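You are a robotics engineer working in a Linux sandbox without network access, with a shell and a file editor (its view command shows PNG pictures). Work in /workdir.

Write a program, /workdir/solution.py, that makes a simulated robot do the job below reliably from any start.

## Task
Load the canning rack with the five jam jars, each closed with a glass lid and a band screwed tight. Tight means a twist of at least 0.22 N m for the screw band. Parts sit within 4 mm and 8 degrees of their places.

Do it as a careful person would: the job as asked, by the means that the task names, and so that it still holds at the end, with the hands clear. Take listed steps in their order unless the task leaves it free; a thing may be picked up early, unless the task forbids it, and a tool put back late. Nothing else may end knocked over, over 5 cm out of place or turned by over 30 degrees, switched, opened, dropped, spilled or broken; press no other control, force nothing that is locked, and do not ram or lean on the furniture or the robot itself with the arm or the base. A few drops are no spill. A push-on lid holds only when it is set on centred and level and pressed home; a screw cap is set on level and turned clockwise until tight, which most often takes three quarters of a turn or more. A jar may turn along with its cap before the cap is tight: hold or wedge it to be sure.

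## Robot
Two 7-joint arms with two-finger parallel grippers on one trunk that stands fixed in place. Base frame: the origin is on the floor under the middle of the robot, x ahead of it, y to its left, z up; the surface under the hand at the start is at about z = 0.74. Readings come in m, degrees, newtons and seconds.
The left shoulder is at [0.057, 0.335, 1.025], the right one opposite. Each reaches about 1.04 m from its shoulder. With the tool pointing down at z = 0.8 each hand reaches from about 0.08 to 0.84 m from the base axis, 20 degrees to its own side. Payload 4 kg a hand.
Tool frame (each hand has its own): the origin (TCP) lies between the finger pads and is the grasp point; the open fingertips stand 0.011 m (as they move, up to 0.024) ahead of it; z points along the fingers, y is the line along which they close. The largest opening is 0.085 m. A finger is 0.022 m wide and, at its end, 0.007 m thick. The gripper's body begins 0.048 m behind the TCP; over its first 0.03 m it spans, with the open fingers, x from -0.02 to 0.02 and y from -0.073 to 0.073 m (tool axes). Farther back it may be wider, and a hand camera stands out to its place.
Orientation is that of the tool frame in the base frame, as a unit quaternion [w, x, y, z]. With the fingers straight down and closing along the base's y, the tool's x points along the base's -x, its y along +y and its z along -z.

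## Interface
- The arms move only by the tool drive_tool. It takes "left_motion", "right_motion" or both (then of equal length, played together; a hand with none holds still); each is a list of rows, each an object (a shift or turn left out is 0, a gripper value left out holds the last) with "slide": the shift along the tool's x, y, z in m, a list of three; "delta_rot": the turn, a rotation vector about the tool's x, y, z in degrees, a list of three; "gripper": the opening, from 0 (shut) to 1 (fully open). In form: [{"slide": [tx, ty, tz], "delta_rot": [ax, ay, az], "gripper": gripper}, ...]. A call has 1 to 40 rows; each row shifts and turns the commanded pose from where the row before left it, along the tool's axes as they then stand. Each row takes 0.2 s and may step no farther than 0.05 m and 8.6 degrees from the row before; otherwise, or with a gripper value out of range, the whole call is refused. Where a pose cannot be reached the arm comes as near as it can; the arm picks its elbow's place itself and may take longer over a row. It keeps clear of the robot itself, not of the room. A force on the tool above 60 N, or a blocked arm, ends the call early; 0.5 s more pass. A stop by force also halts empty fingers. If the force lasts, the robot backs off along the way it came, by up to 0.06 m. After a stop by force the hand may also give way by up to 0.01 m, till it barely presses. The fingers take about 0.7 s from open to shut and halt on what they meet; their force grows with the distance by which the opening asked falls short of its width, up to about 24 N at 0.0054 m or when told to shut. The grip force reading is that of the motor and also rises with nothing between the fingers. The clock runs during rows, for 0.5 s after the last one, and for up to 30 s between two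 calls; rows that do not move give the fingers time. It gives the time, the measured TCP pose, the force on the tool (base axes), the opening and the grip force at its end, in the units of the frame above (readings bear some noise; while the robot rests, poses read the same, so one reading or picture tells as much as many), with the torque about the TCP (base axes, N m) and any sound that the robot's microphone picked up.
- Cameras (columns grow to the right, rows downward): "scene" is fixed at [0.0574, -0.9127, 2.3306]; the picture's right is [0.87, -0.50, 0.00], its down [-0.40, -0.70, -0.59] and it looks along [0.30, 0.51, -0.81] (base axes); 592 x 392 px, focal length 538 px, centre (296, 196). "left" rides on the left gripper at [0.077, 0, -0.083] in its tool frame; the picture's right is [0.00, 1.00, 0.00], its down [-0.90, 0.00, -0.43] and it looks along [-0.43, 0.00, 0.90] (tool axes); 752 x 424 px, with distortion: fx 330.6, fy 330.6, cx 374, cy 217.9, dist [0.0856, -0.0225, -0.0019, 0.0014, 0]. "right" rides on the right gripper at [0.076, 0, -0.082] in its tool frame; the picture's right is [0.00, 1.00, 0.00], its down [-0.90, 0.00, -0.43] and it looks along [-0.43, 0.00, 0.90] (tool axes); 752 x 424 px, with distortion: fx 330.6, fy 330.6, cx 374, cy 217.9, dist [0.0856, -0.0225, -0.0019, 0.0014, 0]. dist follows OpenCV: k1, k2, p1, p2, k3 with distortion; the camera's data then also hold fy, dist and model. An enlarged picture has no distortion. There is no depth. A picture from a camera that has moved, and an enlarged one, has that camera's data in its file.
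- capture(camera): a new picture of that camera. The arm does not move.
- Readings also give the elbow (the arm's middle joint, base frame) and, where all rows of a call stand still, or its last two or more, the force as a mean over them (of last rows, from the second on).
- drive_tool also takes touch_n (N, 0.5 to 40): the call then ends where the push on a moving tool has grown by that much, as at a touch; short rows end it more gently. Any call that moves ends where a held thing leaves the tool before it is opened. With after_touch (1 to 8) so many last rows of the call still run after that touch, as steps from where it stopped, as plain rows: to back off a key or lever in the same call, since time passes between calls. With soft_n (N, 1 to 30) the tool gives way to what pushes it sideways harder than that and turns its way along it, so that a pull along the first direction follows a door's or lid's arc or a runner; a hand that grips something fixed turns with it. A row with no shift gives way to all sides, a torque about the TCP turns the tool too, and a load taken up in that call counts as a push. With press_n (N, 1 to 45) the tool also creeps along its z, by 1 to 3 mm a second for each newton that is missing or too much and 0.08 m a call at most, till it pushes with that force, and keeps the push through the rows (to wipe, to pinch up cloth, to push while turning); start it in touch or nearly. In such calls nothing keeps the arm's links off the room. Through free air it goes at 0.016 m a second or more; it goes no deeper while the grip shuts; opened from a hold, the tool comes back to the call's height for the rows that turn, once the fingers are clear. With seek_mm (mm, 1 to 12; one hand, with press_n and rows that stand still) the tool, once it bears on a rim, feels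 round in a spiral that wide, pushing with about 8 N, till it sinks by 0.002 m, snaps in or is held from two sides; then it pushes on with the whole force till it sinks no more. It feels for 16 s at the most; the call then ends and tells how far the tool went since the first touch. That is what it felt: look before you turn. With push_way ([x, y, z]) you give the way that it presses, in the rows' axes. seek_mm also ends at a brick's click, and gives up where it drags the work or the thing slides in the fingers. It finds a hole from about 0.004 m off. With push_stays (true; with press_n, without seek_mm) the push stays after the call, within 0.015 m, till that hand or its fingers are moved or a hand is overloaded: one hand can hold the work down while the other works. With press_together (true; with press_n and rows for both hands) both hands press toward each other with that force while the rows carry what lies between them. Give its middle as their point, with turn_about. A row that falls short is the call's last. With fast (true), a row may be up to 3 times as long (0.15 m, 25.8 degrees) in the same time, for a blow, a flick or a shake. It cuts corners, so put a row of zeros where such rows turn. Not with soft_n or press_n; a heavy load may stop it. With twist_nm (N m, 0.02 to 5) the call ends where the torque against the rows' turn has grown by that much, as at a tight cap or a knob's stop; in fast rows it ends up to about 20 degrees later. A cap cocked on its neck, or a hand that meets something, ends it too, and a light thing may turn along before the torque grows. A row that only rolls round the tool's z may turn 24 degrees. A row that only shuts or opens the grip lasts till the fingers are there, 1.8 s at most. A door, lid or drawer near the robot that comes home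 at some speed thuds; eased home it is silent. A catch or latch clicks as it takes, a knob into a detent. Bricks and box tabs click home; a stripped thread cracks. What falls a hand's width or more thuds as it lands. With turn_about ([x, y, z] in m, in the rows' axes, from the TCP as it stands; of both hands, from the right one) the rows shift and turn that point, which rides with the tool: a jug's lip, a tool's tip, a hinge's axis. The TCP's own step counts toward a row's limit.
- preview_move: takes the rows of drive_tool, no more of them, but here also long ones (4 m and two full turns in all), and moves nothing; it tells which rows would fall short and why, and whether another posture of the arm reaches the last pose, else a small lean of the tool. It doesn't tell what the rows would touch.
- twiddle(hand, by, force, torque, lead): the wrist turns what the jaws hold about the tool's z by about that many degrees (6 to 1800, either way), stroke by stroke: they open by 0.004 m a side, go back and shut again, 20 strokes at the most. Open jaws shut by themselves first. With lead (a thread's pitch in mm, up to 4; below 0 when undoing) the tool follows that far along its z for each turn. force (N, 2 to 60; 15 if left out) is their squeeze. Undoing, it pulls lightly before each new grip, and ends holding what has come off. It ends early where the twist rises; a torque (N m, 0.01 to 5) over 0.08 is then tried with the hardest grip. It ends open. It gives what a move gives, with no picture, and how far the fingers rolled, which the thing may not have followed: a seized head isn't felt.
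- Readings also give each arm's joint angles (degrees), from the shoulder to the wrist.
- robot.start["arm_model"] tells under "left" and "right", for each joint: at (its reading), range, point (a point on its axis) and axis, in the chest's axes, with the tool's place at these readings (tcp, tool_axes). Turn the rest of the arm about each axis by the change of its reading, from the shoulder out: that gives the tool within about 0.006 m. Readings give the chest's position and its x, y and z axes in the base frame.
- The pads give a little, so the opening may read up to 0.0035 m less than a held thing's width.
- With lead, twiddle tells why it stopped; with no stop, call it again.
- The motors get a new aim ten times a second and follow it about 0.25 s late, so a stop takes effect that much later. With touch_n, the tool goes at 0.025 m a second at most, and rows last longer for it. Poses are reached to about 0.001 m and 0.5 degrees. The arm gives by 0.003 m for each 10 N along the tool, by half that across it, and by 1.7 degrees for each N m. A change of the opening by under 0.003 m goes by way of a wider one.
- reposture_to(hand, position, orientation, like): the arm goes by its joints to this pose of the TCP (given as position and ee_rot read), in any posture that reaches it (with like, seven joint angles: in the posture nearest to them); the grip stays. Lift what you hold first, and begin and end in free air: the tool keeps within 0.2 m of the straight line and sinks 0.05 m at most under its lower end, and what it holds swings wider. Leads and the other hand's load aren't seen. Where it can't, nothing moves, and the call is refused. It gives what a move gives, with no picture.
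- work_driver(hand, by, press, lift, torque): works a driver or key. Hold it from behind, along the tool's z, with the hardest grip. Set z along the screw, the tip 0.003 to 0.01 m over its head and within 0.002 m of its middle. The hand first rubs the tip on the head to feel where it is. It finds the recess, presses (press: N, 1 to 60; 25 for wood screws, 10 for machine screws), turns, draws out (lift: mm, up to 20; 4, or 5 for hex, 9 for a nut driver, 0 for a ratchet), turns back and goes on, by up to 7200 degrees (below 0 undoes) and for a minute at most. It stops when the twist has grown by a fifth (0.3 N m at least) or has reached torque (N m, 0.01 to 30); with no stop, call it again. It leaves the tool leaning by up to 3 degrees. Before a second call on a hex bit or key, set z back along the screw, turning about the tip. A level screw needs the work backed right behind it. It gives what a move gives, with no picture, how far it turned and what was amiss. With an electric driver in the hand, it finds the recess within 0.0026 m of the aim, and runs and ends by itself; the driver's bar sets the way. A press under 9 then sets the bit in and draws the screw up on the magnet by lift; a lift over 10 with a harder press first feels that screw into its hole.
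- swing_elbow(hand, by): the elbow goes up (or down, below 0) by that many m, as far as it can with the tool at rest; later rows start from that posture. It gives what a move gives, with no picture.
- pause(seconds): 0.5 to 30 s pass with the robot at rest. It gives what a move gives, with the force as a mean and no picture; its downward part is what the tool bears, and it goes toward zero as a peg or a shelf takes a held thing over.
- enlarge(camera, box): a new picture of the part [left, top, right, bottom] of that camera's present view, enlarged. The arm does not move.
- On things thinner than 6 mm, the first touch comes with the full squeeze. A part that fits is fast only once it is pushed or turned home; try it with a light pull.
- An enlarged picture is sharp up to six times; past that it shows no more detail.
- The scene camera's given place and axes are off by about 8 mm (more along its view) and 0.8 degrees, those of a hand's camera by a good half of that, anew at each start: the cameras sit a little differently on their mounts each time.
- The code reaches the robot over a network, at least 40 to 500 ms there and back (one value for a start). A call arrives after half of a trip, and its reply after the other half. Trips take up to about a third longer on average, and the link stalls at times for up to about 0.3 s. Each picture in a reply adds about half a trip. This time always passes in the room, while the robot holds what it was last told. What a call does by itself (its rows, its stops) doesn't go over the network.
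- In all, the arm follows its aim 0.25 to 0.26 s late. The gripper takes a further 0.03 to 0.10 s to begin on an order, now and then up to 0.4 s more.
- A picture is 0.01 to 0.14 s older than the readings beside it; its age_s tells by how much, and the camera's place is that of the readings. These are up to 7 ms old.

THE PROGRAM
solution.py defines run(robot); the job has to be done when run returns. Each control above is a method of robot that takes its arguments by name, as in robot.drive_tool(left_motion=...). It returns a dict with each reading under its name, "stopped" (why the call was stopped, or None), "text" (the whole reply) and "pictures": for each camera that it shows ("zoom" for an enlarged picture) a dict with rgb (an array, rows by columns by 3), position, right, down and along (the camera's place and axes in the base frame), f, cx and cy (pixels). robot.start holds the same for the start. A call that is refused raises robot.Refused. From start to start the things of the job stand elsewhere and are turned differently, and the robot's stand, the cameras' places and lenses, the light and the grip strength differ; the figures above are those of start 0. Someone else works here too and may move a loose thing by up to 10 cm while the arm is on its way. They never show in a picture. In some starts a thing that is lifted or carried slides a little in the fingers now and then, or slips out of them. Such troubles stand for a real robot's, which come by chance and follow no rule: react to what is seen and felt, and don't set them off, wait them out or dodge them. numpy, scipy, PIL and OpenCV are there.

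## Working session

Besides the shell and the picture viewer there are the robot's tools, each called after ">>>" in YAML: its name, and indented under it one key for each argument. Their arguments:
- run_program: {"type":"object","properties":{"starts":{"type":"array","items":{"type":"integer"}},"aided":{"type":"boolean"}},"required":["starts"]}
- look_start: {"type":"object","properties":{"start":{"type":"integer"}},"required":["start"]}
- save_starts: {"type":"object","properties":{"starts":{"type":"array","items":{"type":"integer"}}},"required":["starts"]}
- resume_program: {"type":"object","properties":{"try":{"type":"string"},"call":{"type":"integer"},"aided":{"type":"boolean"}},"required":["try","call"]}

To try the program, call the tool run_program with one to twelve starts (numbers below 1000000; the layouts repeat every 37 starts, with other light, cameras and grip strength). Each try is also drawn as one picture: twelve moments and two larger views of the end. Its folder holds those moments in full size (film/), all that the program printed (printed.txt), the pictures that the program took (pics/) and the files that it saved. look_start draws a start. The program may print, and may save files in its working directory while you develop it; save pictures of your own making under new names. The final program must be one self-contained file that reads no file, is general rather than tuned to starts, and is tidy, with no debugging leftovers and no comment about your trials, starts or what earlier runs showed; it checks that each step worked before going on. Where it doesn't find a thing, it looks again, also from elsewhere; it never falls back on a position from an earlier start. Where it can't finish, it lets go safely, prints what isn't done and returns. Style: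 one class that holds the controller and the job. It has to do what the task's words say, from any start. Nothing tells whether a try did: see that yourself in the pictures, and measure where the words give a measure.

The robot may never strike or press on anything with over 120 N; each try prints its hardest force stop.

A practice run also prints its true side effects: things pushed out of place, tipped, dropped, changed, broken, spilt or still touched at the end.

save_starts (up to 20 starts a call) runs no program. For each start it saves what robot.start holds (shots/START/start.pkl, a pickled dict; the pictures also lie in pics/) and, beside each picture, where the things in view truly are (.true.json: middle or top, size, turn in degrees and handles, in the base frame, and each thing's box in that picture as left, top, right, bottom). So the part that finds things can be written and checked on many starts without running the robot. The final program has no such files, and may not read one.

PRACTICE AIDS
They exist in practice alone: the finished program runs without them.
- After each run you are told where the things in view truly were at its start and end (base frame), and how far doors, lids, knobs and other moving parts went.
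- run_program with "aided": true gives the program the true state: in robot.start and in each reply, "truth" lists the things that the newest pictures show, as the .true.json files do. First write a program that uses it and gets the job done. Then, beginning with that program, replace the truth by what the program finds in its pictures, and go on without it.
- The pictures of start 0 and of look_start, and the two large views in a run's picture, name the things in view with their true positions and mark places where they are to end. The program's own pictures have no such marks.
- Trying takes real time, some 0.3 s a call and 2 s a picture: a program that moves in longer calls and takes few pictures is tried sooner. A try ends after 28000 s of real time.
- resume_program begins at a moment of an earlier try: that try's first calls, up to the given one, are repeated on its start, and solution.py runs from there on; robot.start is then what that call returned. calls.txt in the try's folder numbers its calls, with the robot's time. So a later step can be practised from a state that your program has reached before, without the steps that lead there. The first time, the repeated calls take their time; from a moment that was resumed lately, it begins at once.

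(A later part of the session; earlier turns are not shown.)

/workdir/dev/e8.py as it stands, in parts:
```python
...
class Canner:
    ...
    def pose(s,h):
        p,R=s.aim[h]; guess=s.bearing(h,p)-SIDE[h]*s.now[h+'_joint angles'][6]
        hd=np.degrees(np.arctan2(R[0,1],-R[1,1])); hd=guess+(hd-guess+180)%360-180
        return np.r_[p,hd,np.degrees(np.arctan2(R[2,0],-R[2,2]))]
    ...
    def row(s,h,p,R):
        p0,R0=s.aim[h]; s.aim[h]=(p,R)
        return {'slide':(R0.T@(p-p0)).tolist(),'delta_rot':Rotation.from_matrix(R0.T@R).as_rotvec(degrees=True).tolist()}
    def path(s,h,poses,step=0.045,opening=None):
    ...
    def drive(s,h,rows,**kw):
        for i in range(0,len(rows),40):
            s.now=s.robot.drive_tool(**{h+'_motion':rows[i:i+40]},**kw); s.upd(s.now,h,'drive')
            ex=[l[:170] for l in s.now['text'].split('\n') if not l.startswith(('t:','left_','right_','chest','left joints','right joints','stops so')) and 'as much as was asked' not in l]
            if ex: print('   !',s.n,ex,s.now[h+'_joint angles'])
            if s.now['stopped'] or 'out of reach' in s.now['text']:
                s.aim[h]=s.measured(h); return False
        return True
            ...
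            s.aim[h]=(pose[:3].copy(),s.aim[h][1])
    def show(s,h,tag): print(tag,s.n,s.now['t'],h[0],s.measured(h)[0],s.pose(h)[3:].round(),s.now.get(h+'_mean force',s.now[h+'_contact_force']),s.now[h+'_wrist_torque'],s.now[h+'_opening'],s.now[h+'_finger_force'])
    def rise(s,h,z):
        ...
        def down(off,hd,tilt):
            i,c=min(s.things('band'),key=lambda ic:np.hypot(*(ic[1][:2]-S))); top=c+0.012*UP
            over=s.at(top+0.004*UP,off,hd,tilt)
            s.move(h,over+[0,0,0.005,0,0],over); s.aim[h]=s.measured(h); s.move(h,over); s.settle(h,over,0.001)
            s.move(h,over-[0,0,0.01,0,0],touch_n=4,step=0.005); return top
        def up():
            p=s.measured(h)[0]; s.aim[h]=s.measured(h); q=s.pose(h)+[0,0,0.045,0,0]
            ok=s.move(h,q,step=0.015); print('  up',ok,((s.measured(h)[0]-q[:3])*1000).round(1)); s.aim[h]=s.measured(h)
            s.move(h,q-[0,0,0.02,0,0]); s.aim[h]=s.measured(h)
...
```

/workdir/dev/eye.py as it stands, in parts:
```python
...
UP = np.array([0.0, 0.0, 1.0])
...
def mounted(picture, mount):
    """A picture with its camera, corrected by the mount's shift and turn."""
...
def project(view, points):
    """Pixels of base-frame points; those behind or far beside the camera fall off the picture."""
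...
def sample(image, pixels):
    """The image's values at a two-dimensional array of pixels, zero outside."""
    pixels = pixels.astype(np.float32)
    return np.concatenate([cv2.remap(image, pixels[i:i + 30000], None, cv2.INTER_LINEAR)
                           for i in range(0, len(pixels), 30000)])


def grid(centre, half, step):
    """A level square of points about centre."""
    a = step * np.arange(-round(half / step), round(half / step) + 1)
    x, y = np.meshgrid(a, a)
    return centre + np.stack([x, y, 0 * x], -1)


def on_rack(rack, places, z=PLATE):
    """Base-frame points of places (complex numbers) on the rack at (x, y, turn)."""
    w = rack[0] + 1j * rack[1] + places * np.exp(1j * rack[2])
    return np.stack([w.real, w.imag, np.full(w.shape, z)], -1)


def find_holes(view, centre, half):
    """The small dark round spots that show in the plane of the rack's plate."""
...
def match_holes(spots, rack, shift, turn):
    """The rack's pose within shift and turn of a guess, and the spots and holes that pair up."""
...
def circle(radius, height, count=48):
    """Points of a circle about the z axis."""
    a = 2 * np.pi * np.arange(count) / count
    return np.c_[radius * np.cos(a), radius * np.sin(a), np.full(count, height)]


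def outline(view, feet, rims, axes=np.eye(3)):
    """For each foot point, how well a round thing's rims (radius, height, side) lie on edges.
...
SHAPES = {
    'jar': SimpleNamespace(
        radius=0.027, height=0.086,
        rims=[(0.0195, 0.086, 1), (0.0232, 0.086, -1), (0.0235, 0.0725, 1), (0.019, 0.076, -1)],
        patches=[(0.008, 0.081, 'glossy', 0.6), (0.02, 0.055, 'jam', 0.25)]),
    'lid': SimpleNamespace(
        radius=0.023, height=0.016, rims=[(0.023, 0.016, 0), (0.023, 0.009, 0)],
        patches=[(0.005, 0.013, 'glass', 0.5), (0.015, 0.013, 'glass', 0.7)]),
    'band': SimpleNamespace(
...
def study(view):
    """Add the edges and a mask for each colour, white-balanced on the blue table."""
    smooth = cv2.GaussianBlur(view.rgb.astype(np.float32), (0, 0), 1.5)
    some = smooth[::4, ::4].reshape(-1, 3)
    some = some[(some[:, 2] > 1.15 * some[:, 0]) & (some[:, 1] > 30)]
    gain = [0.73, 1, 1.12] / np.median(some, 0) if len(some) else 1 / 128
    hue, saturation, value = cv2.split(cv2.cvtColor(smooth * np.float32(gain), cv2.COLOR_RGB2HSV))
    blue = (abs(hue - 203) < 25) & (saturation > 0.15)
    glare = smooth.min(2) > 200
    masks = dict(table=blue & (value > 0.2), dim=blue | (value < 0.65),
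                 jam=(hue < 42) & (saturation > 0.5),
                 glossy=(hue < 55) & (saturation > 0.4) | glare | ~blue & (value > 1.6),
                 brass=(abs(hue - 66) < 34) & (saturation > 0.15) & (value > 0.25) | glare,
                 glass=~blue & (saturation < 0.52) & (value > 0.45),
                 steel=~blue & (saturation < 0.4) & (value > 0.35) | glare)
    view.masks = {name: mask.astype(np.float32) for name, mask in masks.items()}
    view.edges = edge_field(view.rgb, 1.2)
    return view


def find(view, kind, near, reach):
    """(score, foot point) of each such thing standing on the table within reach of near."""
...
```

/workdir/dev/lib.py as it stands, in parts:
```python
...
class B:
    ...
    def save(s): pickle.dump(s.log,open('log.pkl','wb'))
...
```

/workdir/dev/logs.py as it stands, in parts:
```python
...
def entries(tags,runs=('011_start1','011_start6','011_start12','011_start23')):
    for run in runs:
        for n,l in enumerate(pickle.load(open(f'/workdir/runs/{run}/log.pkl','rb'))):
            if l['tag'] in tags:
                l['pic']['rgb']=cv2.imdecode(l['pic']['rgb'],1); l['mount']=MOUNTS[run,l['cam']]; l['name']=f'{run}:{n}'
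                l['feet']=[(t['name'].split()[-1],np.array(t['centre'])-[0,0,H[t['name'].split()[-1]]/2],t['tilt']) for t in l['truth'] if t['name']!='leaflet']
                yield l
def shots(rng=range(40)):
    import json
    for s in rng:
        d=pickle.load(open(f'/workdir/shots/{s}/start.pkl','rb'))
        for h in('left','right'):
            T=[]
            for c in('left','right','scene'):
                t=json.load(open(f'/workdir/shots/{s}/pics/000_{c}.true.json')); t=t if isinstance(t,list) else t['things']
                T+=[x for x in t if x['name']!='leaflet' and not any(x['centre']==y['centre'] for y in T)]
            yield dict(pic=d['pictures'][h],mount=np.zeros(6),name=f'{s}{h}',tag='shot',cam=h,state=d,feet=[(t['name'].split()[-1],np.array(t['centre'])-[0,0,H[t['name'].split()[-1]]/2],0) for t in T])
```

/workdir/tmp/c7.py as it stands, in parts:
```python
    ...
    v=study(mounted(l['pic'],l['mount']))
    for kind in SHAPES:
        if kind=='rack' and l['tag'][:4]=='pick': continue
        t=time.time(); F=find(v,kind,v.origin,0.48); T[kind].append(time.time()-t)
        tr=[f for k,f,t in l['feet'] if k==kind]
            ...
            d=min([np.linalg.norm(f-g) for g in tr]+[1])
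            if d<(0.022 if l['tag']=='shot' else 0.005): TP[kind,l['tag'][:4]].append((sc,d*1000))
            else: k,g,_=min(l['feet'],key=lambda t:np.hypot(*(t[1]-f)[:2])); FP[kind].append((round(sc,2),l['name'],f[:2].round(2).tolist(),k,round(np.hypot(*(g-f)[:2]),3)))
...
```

```bash
cd /workdir && cat > tmp/c2.py <<'E'
import sys; sys.path.insert(0,'dev')
from eye import *
import pickle,time
np.set_printoptions(precision=4, suppress=True, linewidth=220)
out={}
for run in('011_start1','011_start6','011_start12','011_start23'):
    L=pickle.load(open(f'runs/{run}/log.pkl','rb'))
    for h in('left','right'):
        V=[l for l in L if l['tag'] in('calib',) and l['cam']==h]+[l for l in L if l['tag'] in sys.argv[1:] and l['cam']==h]; t=[t for t in V[0]['truth'] if 'rack' in t['name']][0]
        rack=np.r_[t['centre'][:2],0]+[0.005,-0.008,0]; pairs=[]; t0=time.time()
        for l in V:
            pic=dict(l['pic'],rgb=cv2.imdecode(l['pic']['rgb'],1)); v=mounted(pic,np.zeros(6))
            sp=find_holes(v,rack,0.13); m=match_holes(sp,rack,0.03,4 if pairs else 90)
            if m: rack=m[0]; pairs.append((pic,project(v,m[1]),m[2]))
        def f(x): return np.concatenate([(project(mounted(p,x[:6]),on_rack(x[6:9],hs)+d)-px).ravel()/0.3 for (p,px,hs),d in zip(pairs,x[9:].reshape(-1,3))]+[x[:6]/0.007,x[9:]/0.0007])
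        r=least_squares(f,np.r_[np.zeros(6),rack,np.zeros(3*len(pairs))],loss='soft_l1',f_scale=3,x_scale=0.001)
        print(run,h,r.x[:8],np.degrees(r.x[8]).round(1),t['centre'][:2],t['yaw'],(np.std(r.fun)*.3).round(2),(r.x[9:]*1000).round(1).reshape(-1,3).tolist()); out[run,h]=r.x[:6]
pickle.dump(out,open('tmp/mounts.pkl','wb'))
E
python3 tmp/c2.py; echo; python3 tmp/c2.py survey
```

```text
011_start1 left [-0.0035 -0.0026  0.005  -0.0043  0.0011  0.0039  0.437  -0.0616] -74.7 [0.437, -0.062] 105.0 0.16 [[0.4, -0.2, 0.4], [-0.1, 0.4, 0.2], [0.0, 0.3, -0.8], [-0.3, -0.6, 0.2]]
011_start1 right [ 0.003  -0.0012 -0.0048 -0.0022  0.0034  0.0014  0.4357 -0.0625] -74.4 [0.437, -0.062] 105.0 0.17 [[0.2, 0.2, 0.1], [-0.3, -0.0, 0.2], [-0.3, 0.6, -0.6], [0.5, -0.9, -0.0]]
011_start6 left [0.0018 0.0032 0.0023 0.0087 0.001  0.0011 0.6655 0.0044] -89.8 [0.666, 0.004] -90.0 0.2 [[0.1, 0.1, 0.1], [-0.3, 0.0, 0.0], [0.2, -0.3, 0.2], [0.0, 0.1, -0.1]]
011_start6 right [ 0.0035  0.0002 -0.0028  0.0008  0.0011  0.0003  0.6666  0.0039] -89.7 [0.666, 0.004] -90.0 0.13 [[0.0, -0.1, 0.2], [0.0, 0.1, -0.1], [-0.0, 0.1, -0.1], [-0.0, -0.1, -0.1]]
011_start12 left [-0.0031 -0.0026 -0.0054  0.0022 -0.0076 -0.0058  0.7311  0.1127] 5.8 [0.731, 0.113] -174.0 0.2 [[0.0, 0.2, -0.0], [-0.2, -0.1, -0.1], [0.1, -0.1, 0.0], [0.1, 0.1, 0.1]]
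011_start12 right [-0.0036  0.0013 -0.0034 -0.0015 -0.0032 -0.0036  0.7304  0.1133] 5.8 [0.731, 0.113] -174.0 0.18 [[0.0, 0.2, 0.1], [-0.1, -0.1, 0.2], [0.0, -0.1, -0.3], [0.1, -0.0, 0.0]]
011_start23 left [-0.0038  0.0039 -0.0011  0.0023 -0.0008  0.0086  0.5994 -0.0829] -85.5 [0.6, -0.083] -85.0 0.19 [[0.1, -0.2, -0.1], [-0.1, 0.3, -0.0], [-0.1, -0.4, 0.4], [0.1, 0.2, -0.2]]
011_start23 right [ 0.0033  0.0024 -0.0026 -0.0033  0.0001 -0.0021  0.6008 -0.0834] -85.4 [0.6, -0.083] -85.0 0.14 [[0.1, 0.0, -0.1], [-0.1, 0.1, 0.2], [0.1, -0.2, -0.1], [-0.0, 0.1, 0.0]]

011_start1 left [-0.0032 -0.0026  0.0051 -0.004   0.0014  0.0007  0.4368 -0.0615] -74.5 [0.437, -0.062] 105.0 0.15 [[0.8, -0.4, 0.3], [-0.0, 0.2, 0.1], [-0.0, 0.3, -0.9], [-0.2, -0.6, 0.1], [-0.3, 0.4, 0.1], [-0.2, 0.1, 0.3]]
011_start1 right [ 0.0032 -0.0014 -0.0049 -0.0026  0.002   0.0053  0.4356 -0.0625] -74.6 [0.437, -0.062] 105.0 0.16 [[0.2, 0.3, 0.1], [-0.1, 0.0, 0.2], [-0.2, 0.6, -0.5], [0.5, -0.9, 0.0], [-0.3, -0.0, -0.2]]
011_start6 left [0.0017 0.0035 0.0025 0.0096 0.0013 0.0005 0.6655 0.0045] -89.7 [0.666, 0.004] -90.0 0.19 [[0.2, -0.0, -0.0], [-0.4, -0.0, -0.1], [0.1, -0.3, 0.1], [0.1, 0.2, -0.2], [-0.0, 0.1, -0.2], [0.1, 0.1, 0.6]]
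011_start6 right [ 0.0036  0.0003 -0.0028  0.0009  0.0005  0.0011  0.6667  0.0039] -89.7 [0.666, 0.004] -90.0 0.12 [[0.0, -0.2, 0.1], [-0.1, -0.0, -0.1], [-0.1, 0.1, -0.0], [-0.1, -0.1, -0.0], [-0.1, 0.1, -0.1], [0.3, 0.1, 0.1]]
011_start12 left [-0.003  -0.0024 -0.0053  0.0031 -0.0079 -0.0053  0.7311  0.1126] 5.8 [0.731, 0.113] -174.0 0.19 [[0.1, 0.3, -0.1], [-0.1, -0.1, -0.1], [0.1, -0.1, -0.0], [0.2, 0.1, 0.0], [-0.3, -0.1, 0.1], [0.0, -0.2, 0.2]]
011_start12 right [-0.0034  0.0013 -0.0035 -0.0012 -0.0039 -0.0021  0.7305  0.1131] 5.7 [0.731, 0.113] -174.0 0.17 [[-0.0, 0.2, 0.0], [-0.1, -0.1, 0.3], [0.0, -0.1, -0.0], [0.0, -0.1, 0.1], [0.2, 0.1, -0.2], [-0.1, 0.0, -0.1]]
011_start23 left [-0.0037  0.0042 -0.0011  0.0029 -0.0008  0.0082  0.5994 -0.0829] -85.5 [0.6, -0.083] -85.0 0.17 [[0.1, -0.2, -0.1], [-0.1, 0.3, 0.0], [-0.2, -0.4, 0.4], [0.1, 0.2, -0.2], [0.1, -0.3, 0.1], [-0.0, 0.3, -0.1]]
011_start23 right [ 0.0034  0.0024 -0.0027 -0.0031 -0.0003 -0.0017  0.6009 -0.0833] -85.4 [0.6, -0.083] -85.0 0.14 [[0.0, 0.0, 0.1], [-0.1, 0.0, 0.3], [0.0, -0.2, 0.0], [-0.1, 0.0, 0.2], [-0.0, 0.0, -0.2], [0.2, 0.1, -0.2]]
```

```bash
cd /workdir && python3 - <<'E'
s=open('dev/eye.py').read()
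s=s.replace("patches=[(0.008, 0.081, 'glossy', 0.6), (0.02, 0.055, 'jam', 0.25)])","patches=[(0.004, 0.081, 'glossy', 0.8), (0.011, 0.081, 'glossy', 0.85), (0.024, 0.05, 'jam', 0.25)])")
s=s.replace("jam=(hue < 42) & (saturation > 0.5)","jam=(hue < 33) & (saturation > 0.42)")
s=s.replace("patches=[(0.005, 0.013, 'glass', 0.5), (0.015, 0.013, 'glass', 0.7)])","patches=[(0.006, 0.013, 'glass', 0.8), (0.015, 0.013, 'glass', 0.85)])")
s+='''

def find_parts(view, near, reach):
    """(score, kind, foot) of the parts near a point; where two overlap, the better fit stays."""
    found = sorted(((score, kind, foot) for kind in ('jar', 'lid', 'band')
                    for score, foot in find(view, kind, near, reach)), key=lambda f: -f[0])
    taken = np.zeros(view.rgb.shape[:2], np.uint8)
    parts = []
    for score, kind, foot in found:
        shape = SHAPES[kind]
        top = project(view, foot + circle(0.7 * shape.radius, shape.height))
        if score > 0.45 and sample(taken, top[None]).mean() < 0.5:
            hull = project(view, foot + np.r_[circle(shape.radius, 0), circle(shape.radius, shape.height)])
            cv2.fillConvexPoly(taken, cv2.convexHull(hull.round().astype(np.int32)), 1)
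            parts.append((score, kind, foot))
    return parts


def fit_held(view, rims, foot, axes):
    """Where a held thing's foot really is and how far it leans (degrees) about axes' y, with the score."""
    best = (0,)
    shifts = np.mgrid[-0.01:0.0101:0.001, 0:1, -0.024:0.0061:0.001].reshape(3, -1).T
    for lean in range(-18, 19, 6):
        scores = outline(view, foot + shifts @ axes.T, rims, axes @ Rotation.from_euler('y', lean, degrees=True).as_matrix())
        scores -= 0.001 * abs(lean) + 2 * np.linalg.norm(shifts, axis=1)
        if scores.max() > best[0]:
            best = (scores.max(), np.r_[shifts[scores.argmax()] * 1000, lean / 2])

    def misfit(x):
        turned = axes @ Rotation.from_euler('y', 2 * x[3], degrees=True).as_matrix()
        return -outline(view, (foot + axes @ x[:3] / 1000)[None], rims, turned)[0]
    fit = minimize(misfit, best[1], method='Nelder-Mead',
                   options=dict(initial_simplex=best[1] + 0.6 * np.eye(5, 4), xatol=0.05, fatol=0.001))
    return -fit.fun, foot + axes @ fit.x[:3] / 1000, 2 * fit.x[3]
'''
open('dev/eye.py','w').write(s)
t=open('tmp/c7.py').read()
t=t.replace("    for kind in SHAPES:\n","    PP=find_parts(v,v.origin,0.48)\n    for kind in SHAPES:\n").replace("F=find(v,kind,v.origin,0.48);","F=find(v,kind,v.origin,0.48) if kind=='rack' else [(s,f) for s,k,f in PP if k==kind];").replace("0.022 if l['tag']=='shot' else 0.005","0.025 if l['tag']=='shot' else 0.008").replace(">0.022:",">0.025:")
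open('tmp/c7.py','w').write(t)
E
python3 tmp/c7.py
```

```text
('jar', 'shot') 171 [[0.47, 0.56, 0.66, 0.75, 0.83, 0.87], [0.62, 1.67, 3.82, 5.48, 10.79, 22.0]]
('lid', 'shot') 249 [[0.45, 0.52, 0.67, 0.73, 0.84, 0.9], [0.16, 1.57, 2.81, 5.11, 13.59, 22.08]]
('band', 'shot') 241 [[0.47, 0.6, 0.77, 0.85, 0.92, 0.93], [0.29, 1.72, 3.08, 5.7, 14.65, 22.01]]
('rack', 'shot') 73 [[0.37, 0.48, 0.54, 0.6, 0.78, 0.81], [0.85, 1.76, 3.52, 6.29, 12.29, 17.0]]
('lid', 'surv') 35 [[0.49, 0.65, 0.7, 0.76, 0.86, 0.88], [0.27, 0.44, 0.73, 1.0, 2.28, 2.76]]
('band', 'surv') 32 [[0.62, 0.74, 0.85, 0.89, 0.93, 0.93], [0.27, 0.33, 0.71, 0.98, 2.12, 2.59]]
('rack', 'surv') 10 [[0.43, 0.45, 0.47, 0.65, 0.75, 0.75], [0.29, 0.33, 0.53, 1.23, 5.1, 7.06]]
('jar', 'surv') 24 [[0.5, 0.61, 0.67, 0.77, 0.89, 0.89], [0.25, 0.44, 0.57, 0.98, 2.07, 2.13]]
('lid', 'cali') 42 [[0.45, 0.51, 0.61, 0.68, 0.75, 0.76], [0.18, 0.3, 0.64, 1.2, 3.11, 5.9]]
('rack', 'cali') 31 [[0.59, 0.64, 0.67, 0.73, 0.8, 0.8], [0.13, 0.23, 0.44, 0.88, 1.76, 2.05]]
('band', 'cali') 28 [[0.48, 0.5, 0.63, 0.79, 0.93, 0.93], [0.37, 0.49, 0.67, 1.21, 2.41, 2.76]]
('jar', 'cali') 7 [[0.49, 0.51, 0.56, 0.69, 0.75, 0.75], [0.35, 0.36, 0.4, 0.54, 1.5, 1.74]]
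('jar', 'pick') 11 [[0.55, 0.58, 0.63, 0.67, 0.7, 0.7], [0.1, 0.21, 0.38, 0.99, 1.68, 1.84]]
('band', 'pick') 21 [[0.48, 0.57, 0.67, 0.84, 0.92, 0.92], [0.3, 0.47, 0.57, 1.03, 1.78, 2.04]]
('lid', 'pick') 12 [[0.63, 0.63, 0.65, 0.68, 0.7, 0.7], [0.11, 0.15, 0.3, 0.93, 1.44, 1.59]]
jar
   1
   (0.57, '0right', [0.71, 0.21], 'jar', 0.027)
lid
   37
   (0.71, '17left', [0.59, 0.3], 'jar', 0.044)
   (0.7, '2left', [0.61, 0.21], 'jar', 0.043)
   (0.68, '32left', [0.6, 0.26], 'jar', 0.04)
   (0.63, '011_start6:2', [0.47, -0.1], 'lid', 0.008)
   (0.59, '011_start23:5', [0.68, -0.08], 'rack', 0.082)
   (0.54, '011_start23:4', [0.64, -0.15], 'rack', 0.081)
   (0.52, '26left', [0.57, 0.3], 'jar', 0.035)
rack
   1
   (0.33, '34right', [0.84, -0.15], 'lid', 0.198)
[('rack', '0right', [612.0, 41.0]), ('jar', '8left', [391.0, 90.0]), ('jar', '18left', [335.0, 65.0]), ('jar', '26left', [366.0, 105.0]), ('jar', '26left', [617.0, 212.0]), ('jar', '26left', [393.0, 216.0]), ('lid', '30left', [120.0, 159.0]), ('rack', '38right', [682.0, 75.0])]
{'jar': (np.float64(0.0), np.float64(0.0)), 'lid': (np.float64(0.0), np.float64(0.0)), 'band': (np.float64(0.0), np.float64(0.0)), 'rack': (np.float64(0.05), np.float64(0.09))}
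```

```bash
cd /workdir && sleep 1; cat > tmp/c8.py <<'E'
import sys; sys.path.insert(0,'dev')
from eye import *
from logs import *
import time,collections
D=collections.defaultdict(list)
for l in entries(('place jar','place lid','place band','grasp lid','grasp band','grasp jar')):
    if l['held'] is None: continue
    kind=l['tag'].split()[1]; h=l['cam']; st=l['state']
    if st[h+'_opening']<0.03: continue
    p=np.array(st[h+'_position']); R=Rotation.from_quat(np.roll(st[h+'_ee_rot'],-1)).as_matrix()
    f,t=min(((f,t) for k,f,t in l['feet'] if k==kind),key=lambda ft:np.linalg.norm(ft[0]-p))
    y=-R[:,1]; axes=np.column_stack([np.cross(y,UP),y,UP]); f0=f-y*(y@(f-p))
    v=study(mounted(l['pic'],l['mount'])); t0=time.time(); sc,g,lean=fit_held(v,SHAPES[kind].rims,f0,axes); e=(g-f0)@axes*1000
    D[l['tag']].append([sc,*e,lean,time.time()-t0]); D[l['name'].split(':')[0],h].append([sc,*e,lean,0])
    if abs(e).max()>2.5 or abs(lean)>3: print(l['name'],l['tag'],round(sc,2),e.round(1),round(lean,1),t)
for k in D: print(k,len(D[k]),np.median(D[k],0).round(2),np.std(D[k],0).round(2),np.min(D[k],0)[0].round(2))
E
python3 tmp/c8.py
```

```text
011_start1:21 grasp jar 0.63 [ 2.7  1.1 -0.3] -1.4 0
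011_start1:22 place jar 0.63 [ 2.8  0.4 -0.9] -1.3 0
011_start1:45 grasp lid 0.69 [-1.1  0.2 -1.2] 6.8 0
011_start1:49 grasp lid 0.68 [-0.2 -0.1 -0.1] 6.0 0
011_start1:50 place lid 0.63 [-1.1  0.  -0.9] 6.2 0
011_start1:62 place lid 0.68 [-1.1  0.3 -1. ] 5.7 0
011_start6:33 grasp lid 0.7 [-0.9 -0.4 -0.8] 5.9 0
011_start6:34 place lid 0.6 [-0.8 -1.1 -1.8] 3.1 0
011_start6:37 grasp lid 0.72 [-0.7 -0.6 -1.1] 6.1 0
011_start12:14 place jar 0.67 [ 3.5 -1.4 -0.5] -2.0 0
011_start12:38 grasp lid 0.7 [-0.1 -0.1 -1. ] 5.7 0
011_start12:39 place lid 0.56 [-1.1  0.4 -2.1] 6.6 1
011_start12:42 grasp lid 0.73 [ 1.  -0.4 -0.3] 4.1 0
011_start12:46 grasp lid 0.74 [ 0.7 -0.2 -0.3] 5.0 0
011_start12:50 grasp lid 0.68 [ 0.1 -0.1 -0.8] 5.8 1
011_start12:51 place lid 0.59 [ 0.1 -0.1 -1.1] 6.0 1
011_start12:54 grasp band 0.76 [-1.8  0.3 -0.2] 4.4 0
011_start12:55 place band 0.72 [-1.9  0.3 -0. ] 6.1 0
011_start23:14 place jar 0.65 [-1.4 -1.6 -4.1] -0.6 0
011_start23:33 grasp lid 0.69 [ 0.  -0.8 -0.5] 5.7 0
011_start23:34 place lid 0.6 [-0.5 -1.  -2.1] 5.4 0
grasp jar 23 [ 0.65  0.43 -0.22 -0.66 -0.4   0.14] [0.03 1.4  0.6  0.56 0.51 0.01] 0.59
('011_start1', 'left') 14 [ 0.62  0.38  0.62 -0.93 -0.32  0.  ] [0.04 1.56 0.35 0.52 0.57 0.  ] 0.59
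place jar 22 [ 0.64  0.41 -0.11 -0.92 -0.57  0.15] [0.04 1.37 0.79 0.85 0.54 0.02] 0.57
grasp lid 20 [ 0.69 -0.22 -0.32 -0.57  1.08  0.07] [0.04 0.58 0.45 0.48 2.74 0.01] 0.61
('011_start1', 'right') 18 [ 0.7  -0.26  0.18  0.02  0.18  0.  ] [0.06 0.76 0.41 0.67 2.6  0.  ] 0.62
place lid 19 [ 0.62  0.08 -0.24 -0.12  0.45  0.07] [0.04 0.74 0.61 0.8  2.73 0.  ] 0.55
grasp band 16 [ 0.75  0.15 -0.63  0.29  0.58  0.07] [0.03 0.88 0.49 0.68 1.33 0.01] 0.69
place band 16 [ 0.71 -0.24  0.17  0.08  0.37  0.07] [0.06 1.21 0.46 0.73 1.67 0.01] 0.63
('011_start6', 'left') 10 [ 0.62 -0.33 -0.26 -0.91 -0.31  0.  ] [0.03 0.66 0.38 0.24 0.38 0.  ] 0.57
('011_start6', 'right') 20 [ 0.65 -0.2  -0.62 -0.29  0.84  0.  ] [0.06 0.63 0.46 0.68 1.85 0.  ] 0.55
('011_start12', 'left') 20 [ 0.67  1.51 -0.18 -0.2  -0.45  0.  ] [0.05 1.08 0.48 0.73 3.02 0.  ] 0.56
('011_start12', 'right') 4 [ 0.74 -0.91  0.29  0.18  2.31  0.  ] [0.02 1.03 0.14 0.58 2.86 0.  ] 0.72
('011_start23', 'left') 12 [ 0.65 -0.09 -0.67 -1.   -0.39  0.  ] [0.03 0.95 0.59 1.21 0.47 0.  ] 0.61
('011_start23', 'right') 18 [ 0.69  0.12 -0.56  0.    0.75  0.  ] [0.06 1.03 0.49 0.79 1.69 0.  ] 0.6
```

```bash
cd /workdir && cat > tmp/c9.py <<'E'
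import sys; sys.path.insert(0,'dev')
from eye import *
from logs import *
from PIL import Image
ims=[]
for s,h,q in((17,'left',(0.59,0.3)),(2,'left',(0.61,0.21)),(32,'left',(0.6,0.26)),(8,'left',(391,90)),(18,'left',(335,65)),(26,'left',(366,105)),(26,'left',(617,212)),(26,'left',(393,216)),(30,'left',(120,159))):
    l=[l for l in shots([s]) if l['cam']==h][0]; v=study(mounted(l['pic'],l['mount']))
    uv=project(v,np.r_[q,0.756]) if q[0]<2 else q; k=2
    W=lambda im:cv2.warpAffine(im,np.array([[k,0,100-k*uv[0]],[0,k,100-k*uv[1]]],float),(200,200),flags=cv2.INTER_CUBIC)
    ims.append(np.vstack([W(v.rgb),W((np.dstack([v.masks[n] for n in('jam','glossy','glass')])*255).astype(np.uint8))]))
Image.fromarray(np.hstack(ims)).save('tmp/a.png')
E
python3 tmp/c9.py
```

```text
(no output)
```

View /workdir/tmp/a.png

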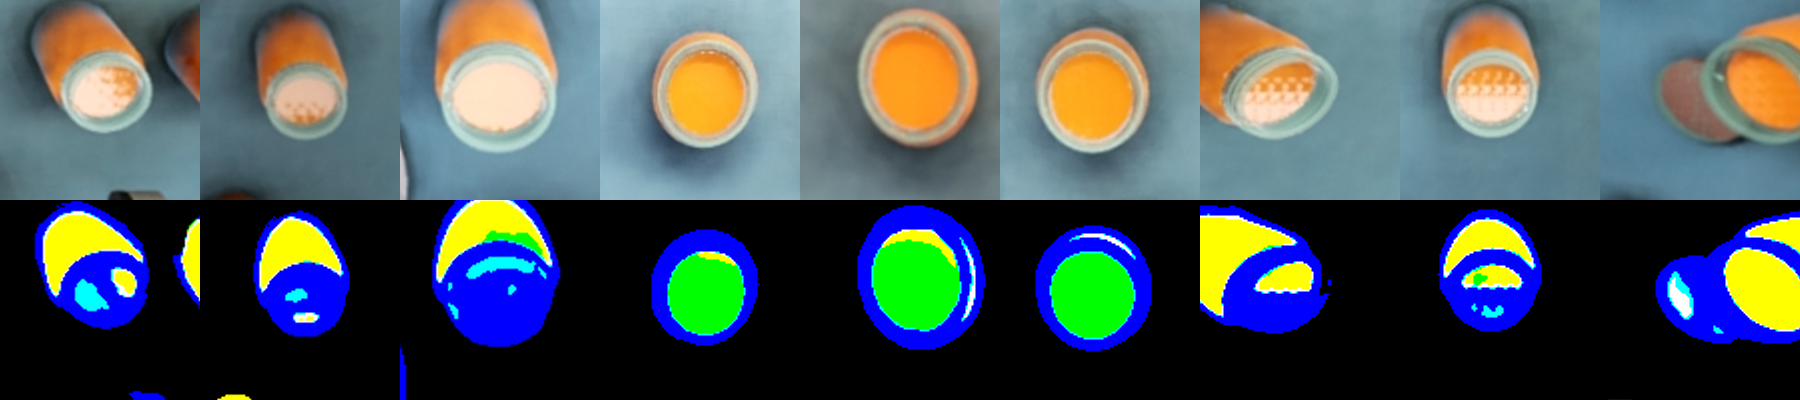

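```bash
cd /workdir && cat > dev/main.py <<'E'
"""Close five jam jars with a glass lid and a screw band each, and load them into the canning rack.

Each jar is closed on a clear spot of the table, where one hand can hold it while the other
tightens the band, and is then set into a ring of the rack.

A pose is (x, y, z, heading, tilt): the fingers close along a level line, heading is the side that
the hand's camera is on, and tilt swings the fingertips from straight down toward that side.
A thing's foot is the middle of its underside.  Lengths are in m and angles in degrees.
"""
from types import SimpleNamespace

import cv2
import numpy as np
from scipy.optimize import least_squares, minimize
from scipy.spatial import cKDTree
from scipy.spatial.transform import Rotation

UP = np.array([0.0, 0.0, 1.0])
TABLE = 0.74
SIDE = {'left': 1, 'right': -1}
OTHER = {'left': 'right', 'right': 'left'}
SHOULDER = {hand: np.array([0.057, 0.335 * side, 1.025]) for hand, side in SIDE.items()}
UPPER_ARM, FOREARM, HAND = 0.4208, 0.3143, 0.3095
CAMERA = np.array([0.077, 0.0, -0.083])
WIDEST = 0.085
CRUISE = TABLE + 0.15       # an empty hand at this height passes over everything
HOLD_TILT, HOLD_HEIGHT = 75, 0.038
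PITCH, THREAD = 0.005, 455  # the band's lead for each turn, and its turn from first touch to seat
TIGHT = 0.4                 # N m, with a good margin over the 0.22 asked for

# The rack: its plate's height, and the plate's holes and the wire rings as complex x + iy.
PLATE = TABLE + 0.005
HOLES = np.concatenate([radius * np.exp(2j * np.pi * np.arange(n) / n) for radius, n in
                        ((0.015, 6), (0.035, 14), (0.055, 22), (0.075, 30), (0.095, 38))])
RINGS = 0.07j * np.exp(2j * np.pi * np.arange(5) / 5)

# rims: the round edges that show, as outline() takes them.
# patches: (radius, height, colour, share); at least that share of that circle has that colour.
# grip: the heights over the foot of the middle of the grip and of the lowest fingertip.
# seat: how high over a jar's foot the part's foot is put.
SHAPES = {
    'jar': SimpleNamespace(
        radius=0.027, height=0.086, grip=(0.056, 0.040), seat=0,
        rims=[(0.0195, 0.086, 1), (0.0232, 0.086, -1), (0.0235, 0.0725, 1), (0.019, 0.076, -1)],
        patches=[(0.004, 0.081, 'warm', 0.8), (0.011, 0.081, 'warm', 0.85),
                 (0.014, np.linspace(0.012, 0.076, 16), 'jam', 0.12)]),
    'lid': SimpleNamespace(
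        radius=0.023, height=0.016, grip=(0.0115, 0.0055), seat=0.079,
        rims=[(0.023, 0.016, 0), (0.023, 0.0085, 0)],
        patches=[(0.006, 0.013, 'glass', 0.8), (0.015, 0.013, 'glass', 0.85)]),
    'band': SimpleNamespace(
        radius=0.028, height=0.024, grip=(0.015, 0.004), seat=0.080,
        rims=[(0.0277, 0.024, 0), (0.017, 0.024, 0)],
        patches=[(0.0225, 0.024, 'brass', 0.6), (0.008, 0.024, 'dim', 0.6)]),
    'lidded jar': SimpleNamespace(
        radius=0.027, height=0.095,
        rims=[(0.023, 0.095, 0), (0.023, 0.0875, 1), (0.0235, 0.0725, 1)],
        patches=[(0.013, 0.092, 'glass', 0.7)]),
    'closed jar': SimpleNamespace(
        radius=0.028, height=0.098, grip=(0.084, 0.068), seat=0,
        rims=[(0.0277, 0.098, 0), (0.017, 0.098, 0)],
        patches=[(0.0225, 0.098, 'brass', 0.6), (0.008, 0.096, 'glass', 0.5)]),
    'rack': SimpleNamespace(
        radius=0.107, height=0.005, rims=[(0.107, 0.005, 0)],
        patches=[(0.03, 0.005, 'steel', 0.6), (0.101, 0.005, 'steel', 0.6)]),
    'ring': SimpleNamespace(radius=0.033, height=0.029, rims=[(0.0295, 0.0275, 0), (0.0325, 0.0275, 0)]),
    'spot': SimpleNamespace(radius=0, height=0),
}


# ---------------------------------------------------------------------------------- seeing

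def mounted(picture, mount):
    """A view: a picture with its camera, corrected by the shift and turn of the camera's mount."""
    u, _, vt = np.linalg.svd(np.array([picture[k] for k in ('right', 'down', 'along')]).T)
    return SimpleNamespace(
        rgb=picture['rgb'], origin=picture['position'] + u @ vt @ mount[:3],
        axes=u @ vt @ Rotation.from_rotvec(mount[3:]).as_matrix(),
        focal=np.array([picture['f'], picture.get('fy', picture['f'])]),
        centre=np.array([picture['cx'], picture['cy']]), dist=picture.get('dist', [0] * 5))


def study(view):
    """Add to a view its edges and a mask for each colour, white-balanced on the blue table."""
    smooth = cv2.GaussianBlur(view.rgb.astype(np.float32), (0, 0), 1.2)
    some = smooth[::4, ::4].reshape(-1, 3)
    some = some[(some[:, 2] > 1.15 * some[:, 0]) & (some[:, 1] > 30)]
    gain = [0.73, 1, 1.12] / np.median(some, 0) if len(some) else 1 / 128
    hue, saturation, value = cv2.split(cv2.cvtColor(smooth * np.float32(gain), cv2.COLOR_RGB2HSV))
    blue = (abs(hue - 205) < 22) & (saturation > 0.15)
    glare = smooth.min(2) > 200
    masks = dict(table=blue & (value > 0.2),
                 dim=blue | (value < 0.65),
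                 jam=(hue < 33) & (saturation > 0.42) | (hue < 50) & (saturation > 0.78),
                 warm=(hue < 55) & (saturation > 0.1) & (value > 0.25) | glare | ~blue & (value > 1.6),
                 brass=(abs(hue - 66) < 34) & (saturation > 0.15) & (value > 0.25) | glare,
                 glass=~blue & (saturation < 0.52) & (value > 0.45),
                 steel=~blue & (saturation < 0.4) & (value > 0.35) | glare)
    view.masks = {name: mask.astype(np.float32) for name, mask in masks.items()}
    # An edge is a vector of length 0 to 1 at twice the angle of its normal, so its sign is moot.
    gx, gy = (cv2.Sobel(smooth, -1, k, 1 - k) / 8 for k in (1, 0))
    edges = np.stack([(gx * gx - gy * gy).sum(2), (2 * gx * gy).sum(2)], -1)
    slope = np.sqrt(np.linalg.norm(edges, axis=2, keepdims=True)) + 1e-3
    view.edges = edges / (slope * (slope + 5))
    return view


def project(view, points):
    """The pixels of base-frame points; those behind or far beside the camera fall off the picture."""
    q = (points - view.origin) @ view.axes
    x, y = ((q[..., k] / np.maximum(q[..., 2], 1e-4)).clip(-3, 3) for k in (0, 1))
    k1, k2, p1, p2, k3 = view.dist
    r2 = np.minimum(x * x + y * y, 2.5)
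    k = 1 + r2 * (k1 + r2 * (k2 + r2 * k3))
    return view.centre + view.focal * np.stack([x * k + 2 * p1 * x * y + p2 * (r2 + 2 * x * x),
                                                y * k + 2 * p2 * x * y + p1 * (r2 + 2 * y * y)], -1)


def sample(image, pixels):
    """The image's values at rows and columns of pixels, zero outside it."""
    pixels = pixels.astype(np.float32)
    return np.concatenate([cv2.remap(image, pixels[i:i + 30000], None, cv2.INTER_LINEAR)
                           for i in range(0, len(pixels), 30000)])


def grid(centre, half, step):
    """A level square of points about centre."""
    steps = step * np.arange(-round(half / step), round(half / step) + 1)
    x, y = np.meshgrid(steps, steps)
    return centre + np.stack([x, y, 0 * x], -1)


def circle(radius, height, count=48):
    """Points of a circle about the z axis."""
    angle = 2 * np.pi * np.arange(count) / count
    return np.c_[radius * np.cos(angle), radius * np.sin(angle), np.full(count, height)]


def outline(view, feet, rims, axes=np.eye(3)):
    """For each foot, how well (up to 1) the rims of a round thing there would lie on edges.

    A rim is (radius, height, side); side is 1 if only its near half shows, -1 if only its far
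    half, and else 0.
    """
    total = count = 0
    for radius, height, side in rims:
        points = feet[:, None] + circle(radius, height) @ axes.T
        pixels = project(view, points)
        along = np.angle((np.roll(pixels, 1, 1) - np.roll(pixels, -1, 1)) @ [1, 1j])
        shown = side * np.sum((view.origin - points) * (circle(1, 0) @ axes.T), 2) >= 0
        edge = sample(view.edges, pixels) @ [1, 1j]
        total = total - np.sum(shown * (edge * np.exp(-2j * along)).real, 1)
        count = count + shown.sum(1)
    return total / np.maximum(count, 1)


def find(view, kind, near, reach):
    """The things of one kind that seem to stand within reach of near, at its height, with scores."""
    shape = SHAPES[kind]
    feet = grid(near, reach, 0.003).reshape(-1, 3)
    for radius, height, colour, share in shape.patches + [(shape.radius + 0.018, shape.height, 'table', 0.2)]:
        for stride, least in ((5, 0.1), (1, share)):
            pixels = project(view, feet[:, None] + circle(radius, height, 16)[::stride])
            feet = feet[sample(view.masks[colour], pixels).mean(1) >= least]
            if not len(feet):
                return []
    feet = (feet[:, None] + grid(0 * UP, 0.001, 0.001).reshape(-1, 3)).reshape(-1, 3)
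    scores = outline(view, feet, shape.rims)
    found = []
    while scores.max() > 0.3:
        best = feet[scores.argmax()]
        scores[np.linalg.norm(feet - best, axis=1) < 1.7 * shape.radius] = 0
        close = grid(best, 0.002, 0.00025).reshape(-1, 3)
        fit = outline(view, close, shape.rims)
        found.append(SimpleNamespace(kind=kind, foot=close[fit.argmax()], axis=UP, score=fit.max()))
    return found


def fit_held(view, rims, foot, heading):
    """The score, the foot and the lean toward heading of a thing that may have slid in the fingers."""
    def axes(lean):
        return Rotation.from_euler('yz', [lean, heading], degrees=True).as_matrix()

    def scores(shifts, lean):
        return (outline(view, foot + shifts @ axes(0).T / 1000, rims, axes(lean))
                - 0.012 * min(abs(lean), 8) - 0.002 * np.linalg.norm(shifts, axis=1))

    shifts = np.mgrid[-12:13, 0:1, -26:7].reshape(3, -1).T
    leans = range(-24, 25, 6)
    table = np.array([scores(shifts, lean) for lean in leans])
    i, k = np.unravel_index(table.argmax(), table.shape)
    guess = np.r_[shifts[k], leans[i] / 2]
    fit = minimize(lambda x: -scores(x[None, :3], 2 * x[3])[0], guess, method='Nelder-Mead',
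                   options=dict(initial_simplex=guess + 0.6 * np.eye(5, 4), xatol=0.05, fatol=0.001))
    return -fit.fun, foot + axes(0) @ fit.x[:3] / 1000, 2 * fit.x[3]


def middle(thing):
    return thing.foot + thing.axis * SHAPES[thing.kind].height / 2


def apart(a, b):
    """The level distance between points."""
    return np.linalg.norm(a[..., :2] - b[..., :2], axis=-1)


def hidden(view, thing, others):
    """Whether the other things already account for the part of the picture where thing would be."""
    taken = np.zeros(view.rgb.shape[:2], np.float32)
    for other in others:
        shape = SHAPES[other.kind]
        hull = project(view, other.foot + np.r_[circle(shape.radius, 0), circle(shape.radius, shape.height)])
        cv2.fillConvexPoly(taken, cv2.convexHull(hull.round().astype(np.int32)), 1)
    shape = SHAPES[thing.kind]
    return sample(taken, project(view, thing.foot + circle(0.7 * shape.radius, shape.height)[None])).mean() > 0.5


def bare(view, thing):
    """Whether the view shows the table where the thing would be."""
    shape = SHAPES[thing.kind]
    points = middle(thing) + circle(0.7 * shape.radius, 0)
    return sample(view.masks['table'], project(view, points[None])).mean() > 0.7


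def on_rack(rack, places):
    """The base-frame points of places on the plate of a rack at (x, y, turn in radians)."""
    w = rack[0] + 1j * rack[1] + places * np.exp(1j * rack[2])
    return np.stack([w.real, w.imag, np.full(w.shape, PLATE)], -1)


def match_rack(view, rack, shift, turn):
    """The rack's pose within shift and turn of a guess, and the holes seen (pixels, places), or None."""
    step = 0.0005
    plane = grid(np.r_[rack[:2], PLATE], 0.105 + shift, step)
    grey = sample(cv2.cvtColor(view.rgb, cv2.COLOR_RGB2GRAY), project(view, plane))
    shade = grey / (cv2.medianBlur(grey, 27) + 1.0)
    deepest = cv2.erode(shade, np.ones((13, 13)))
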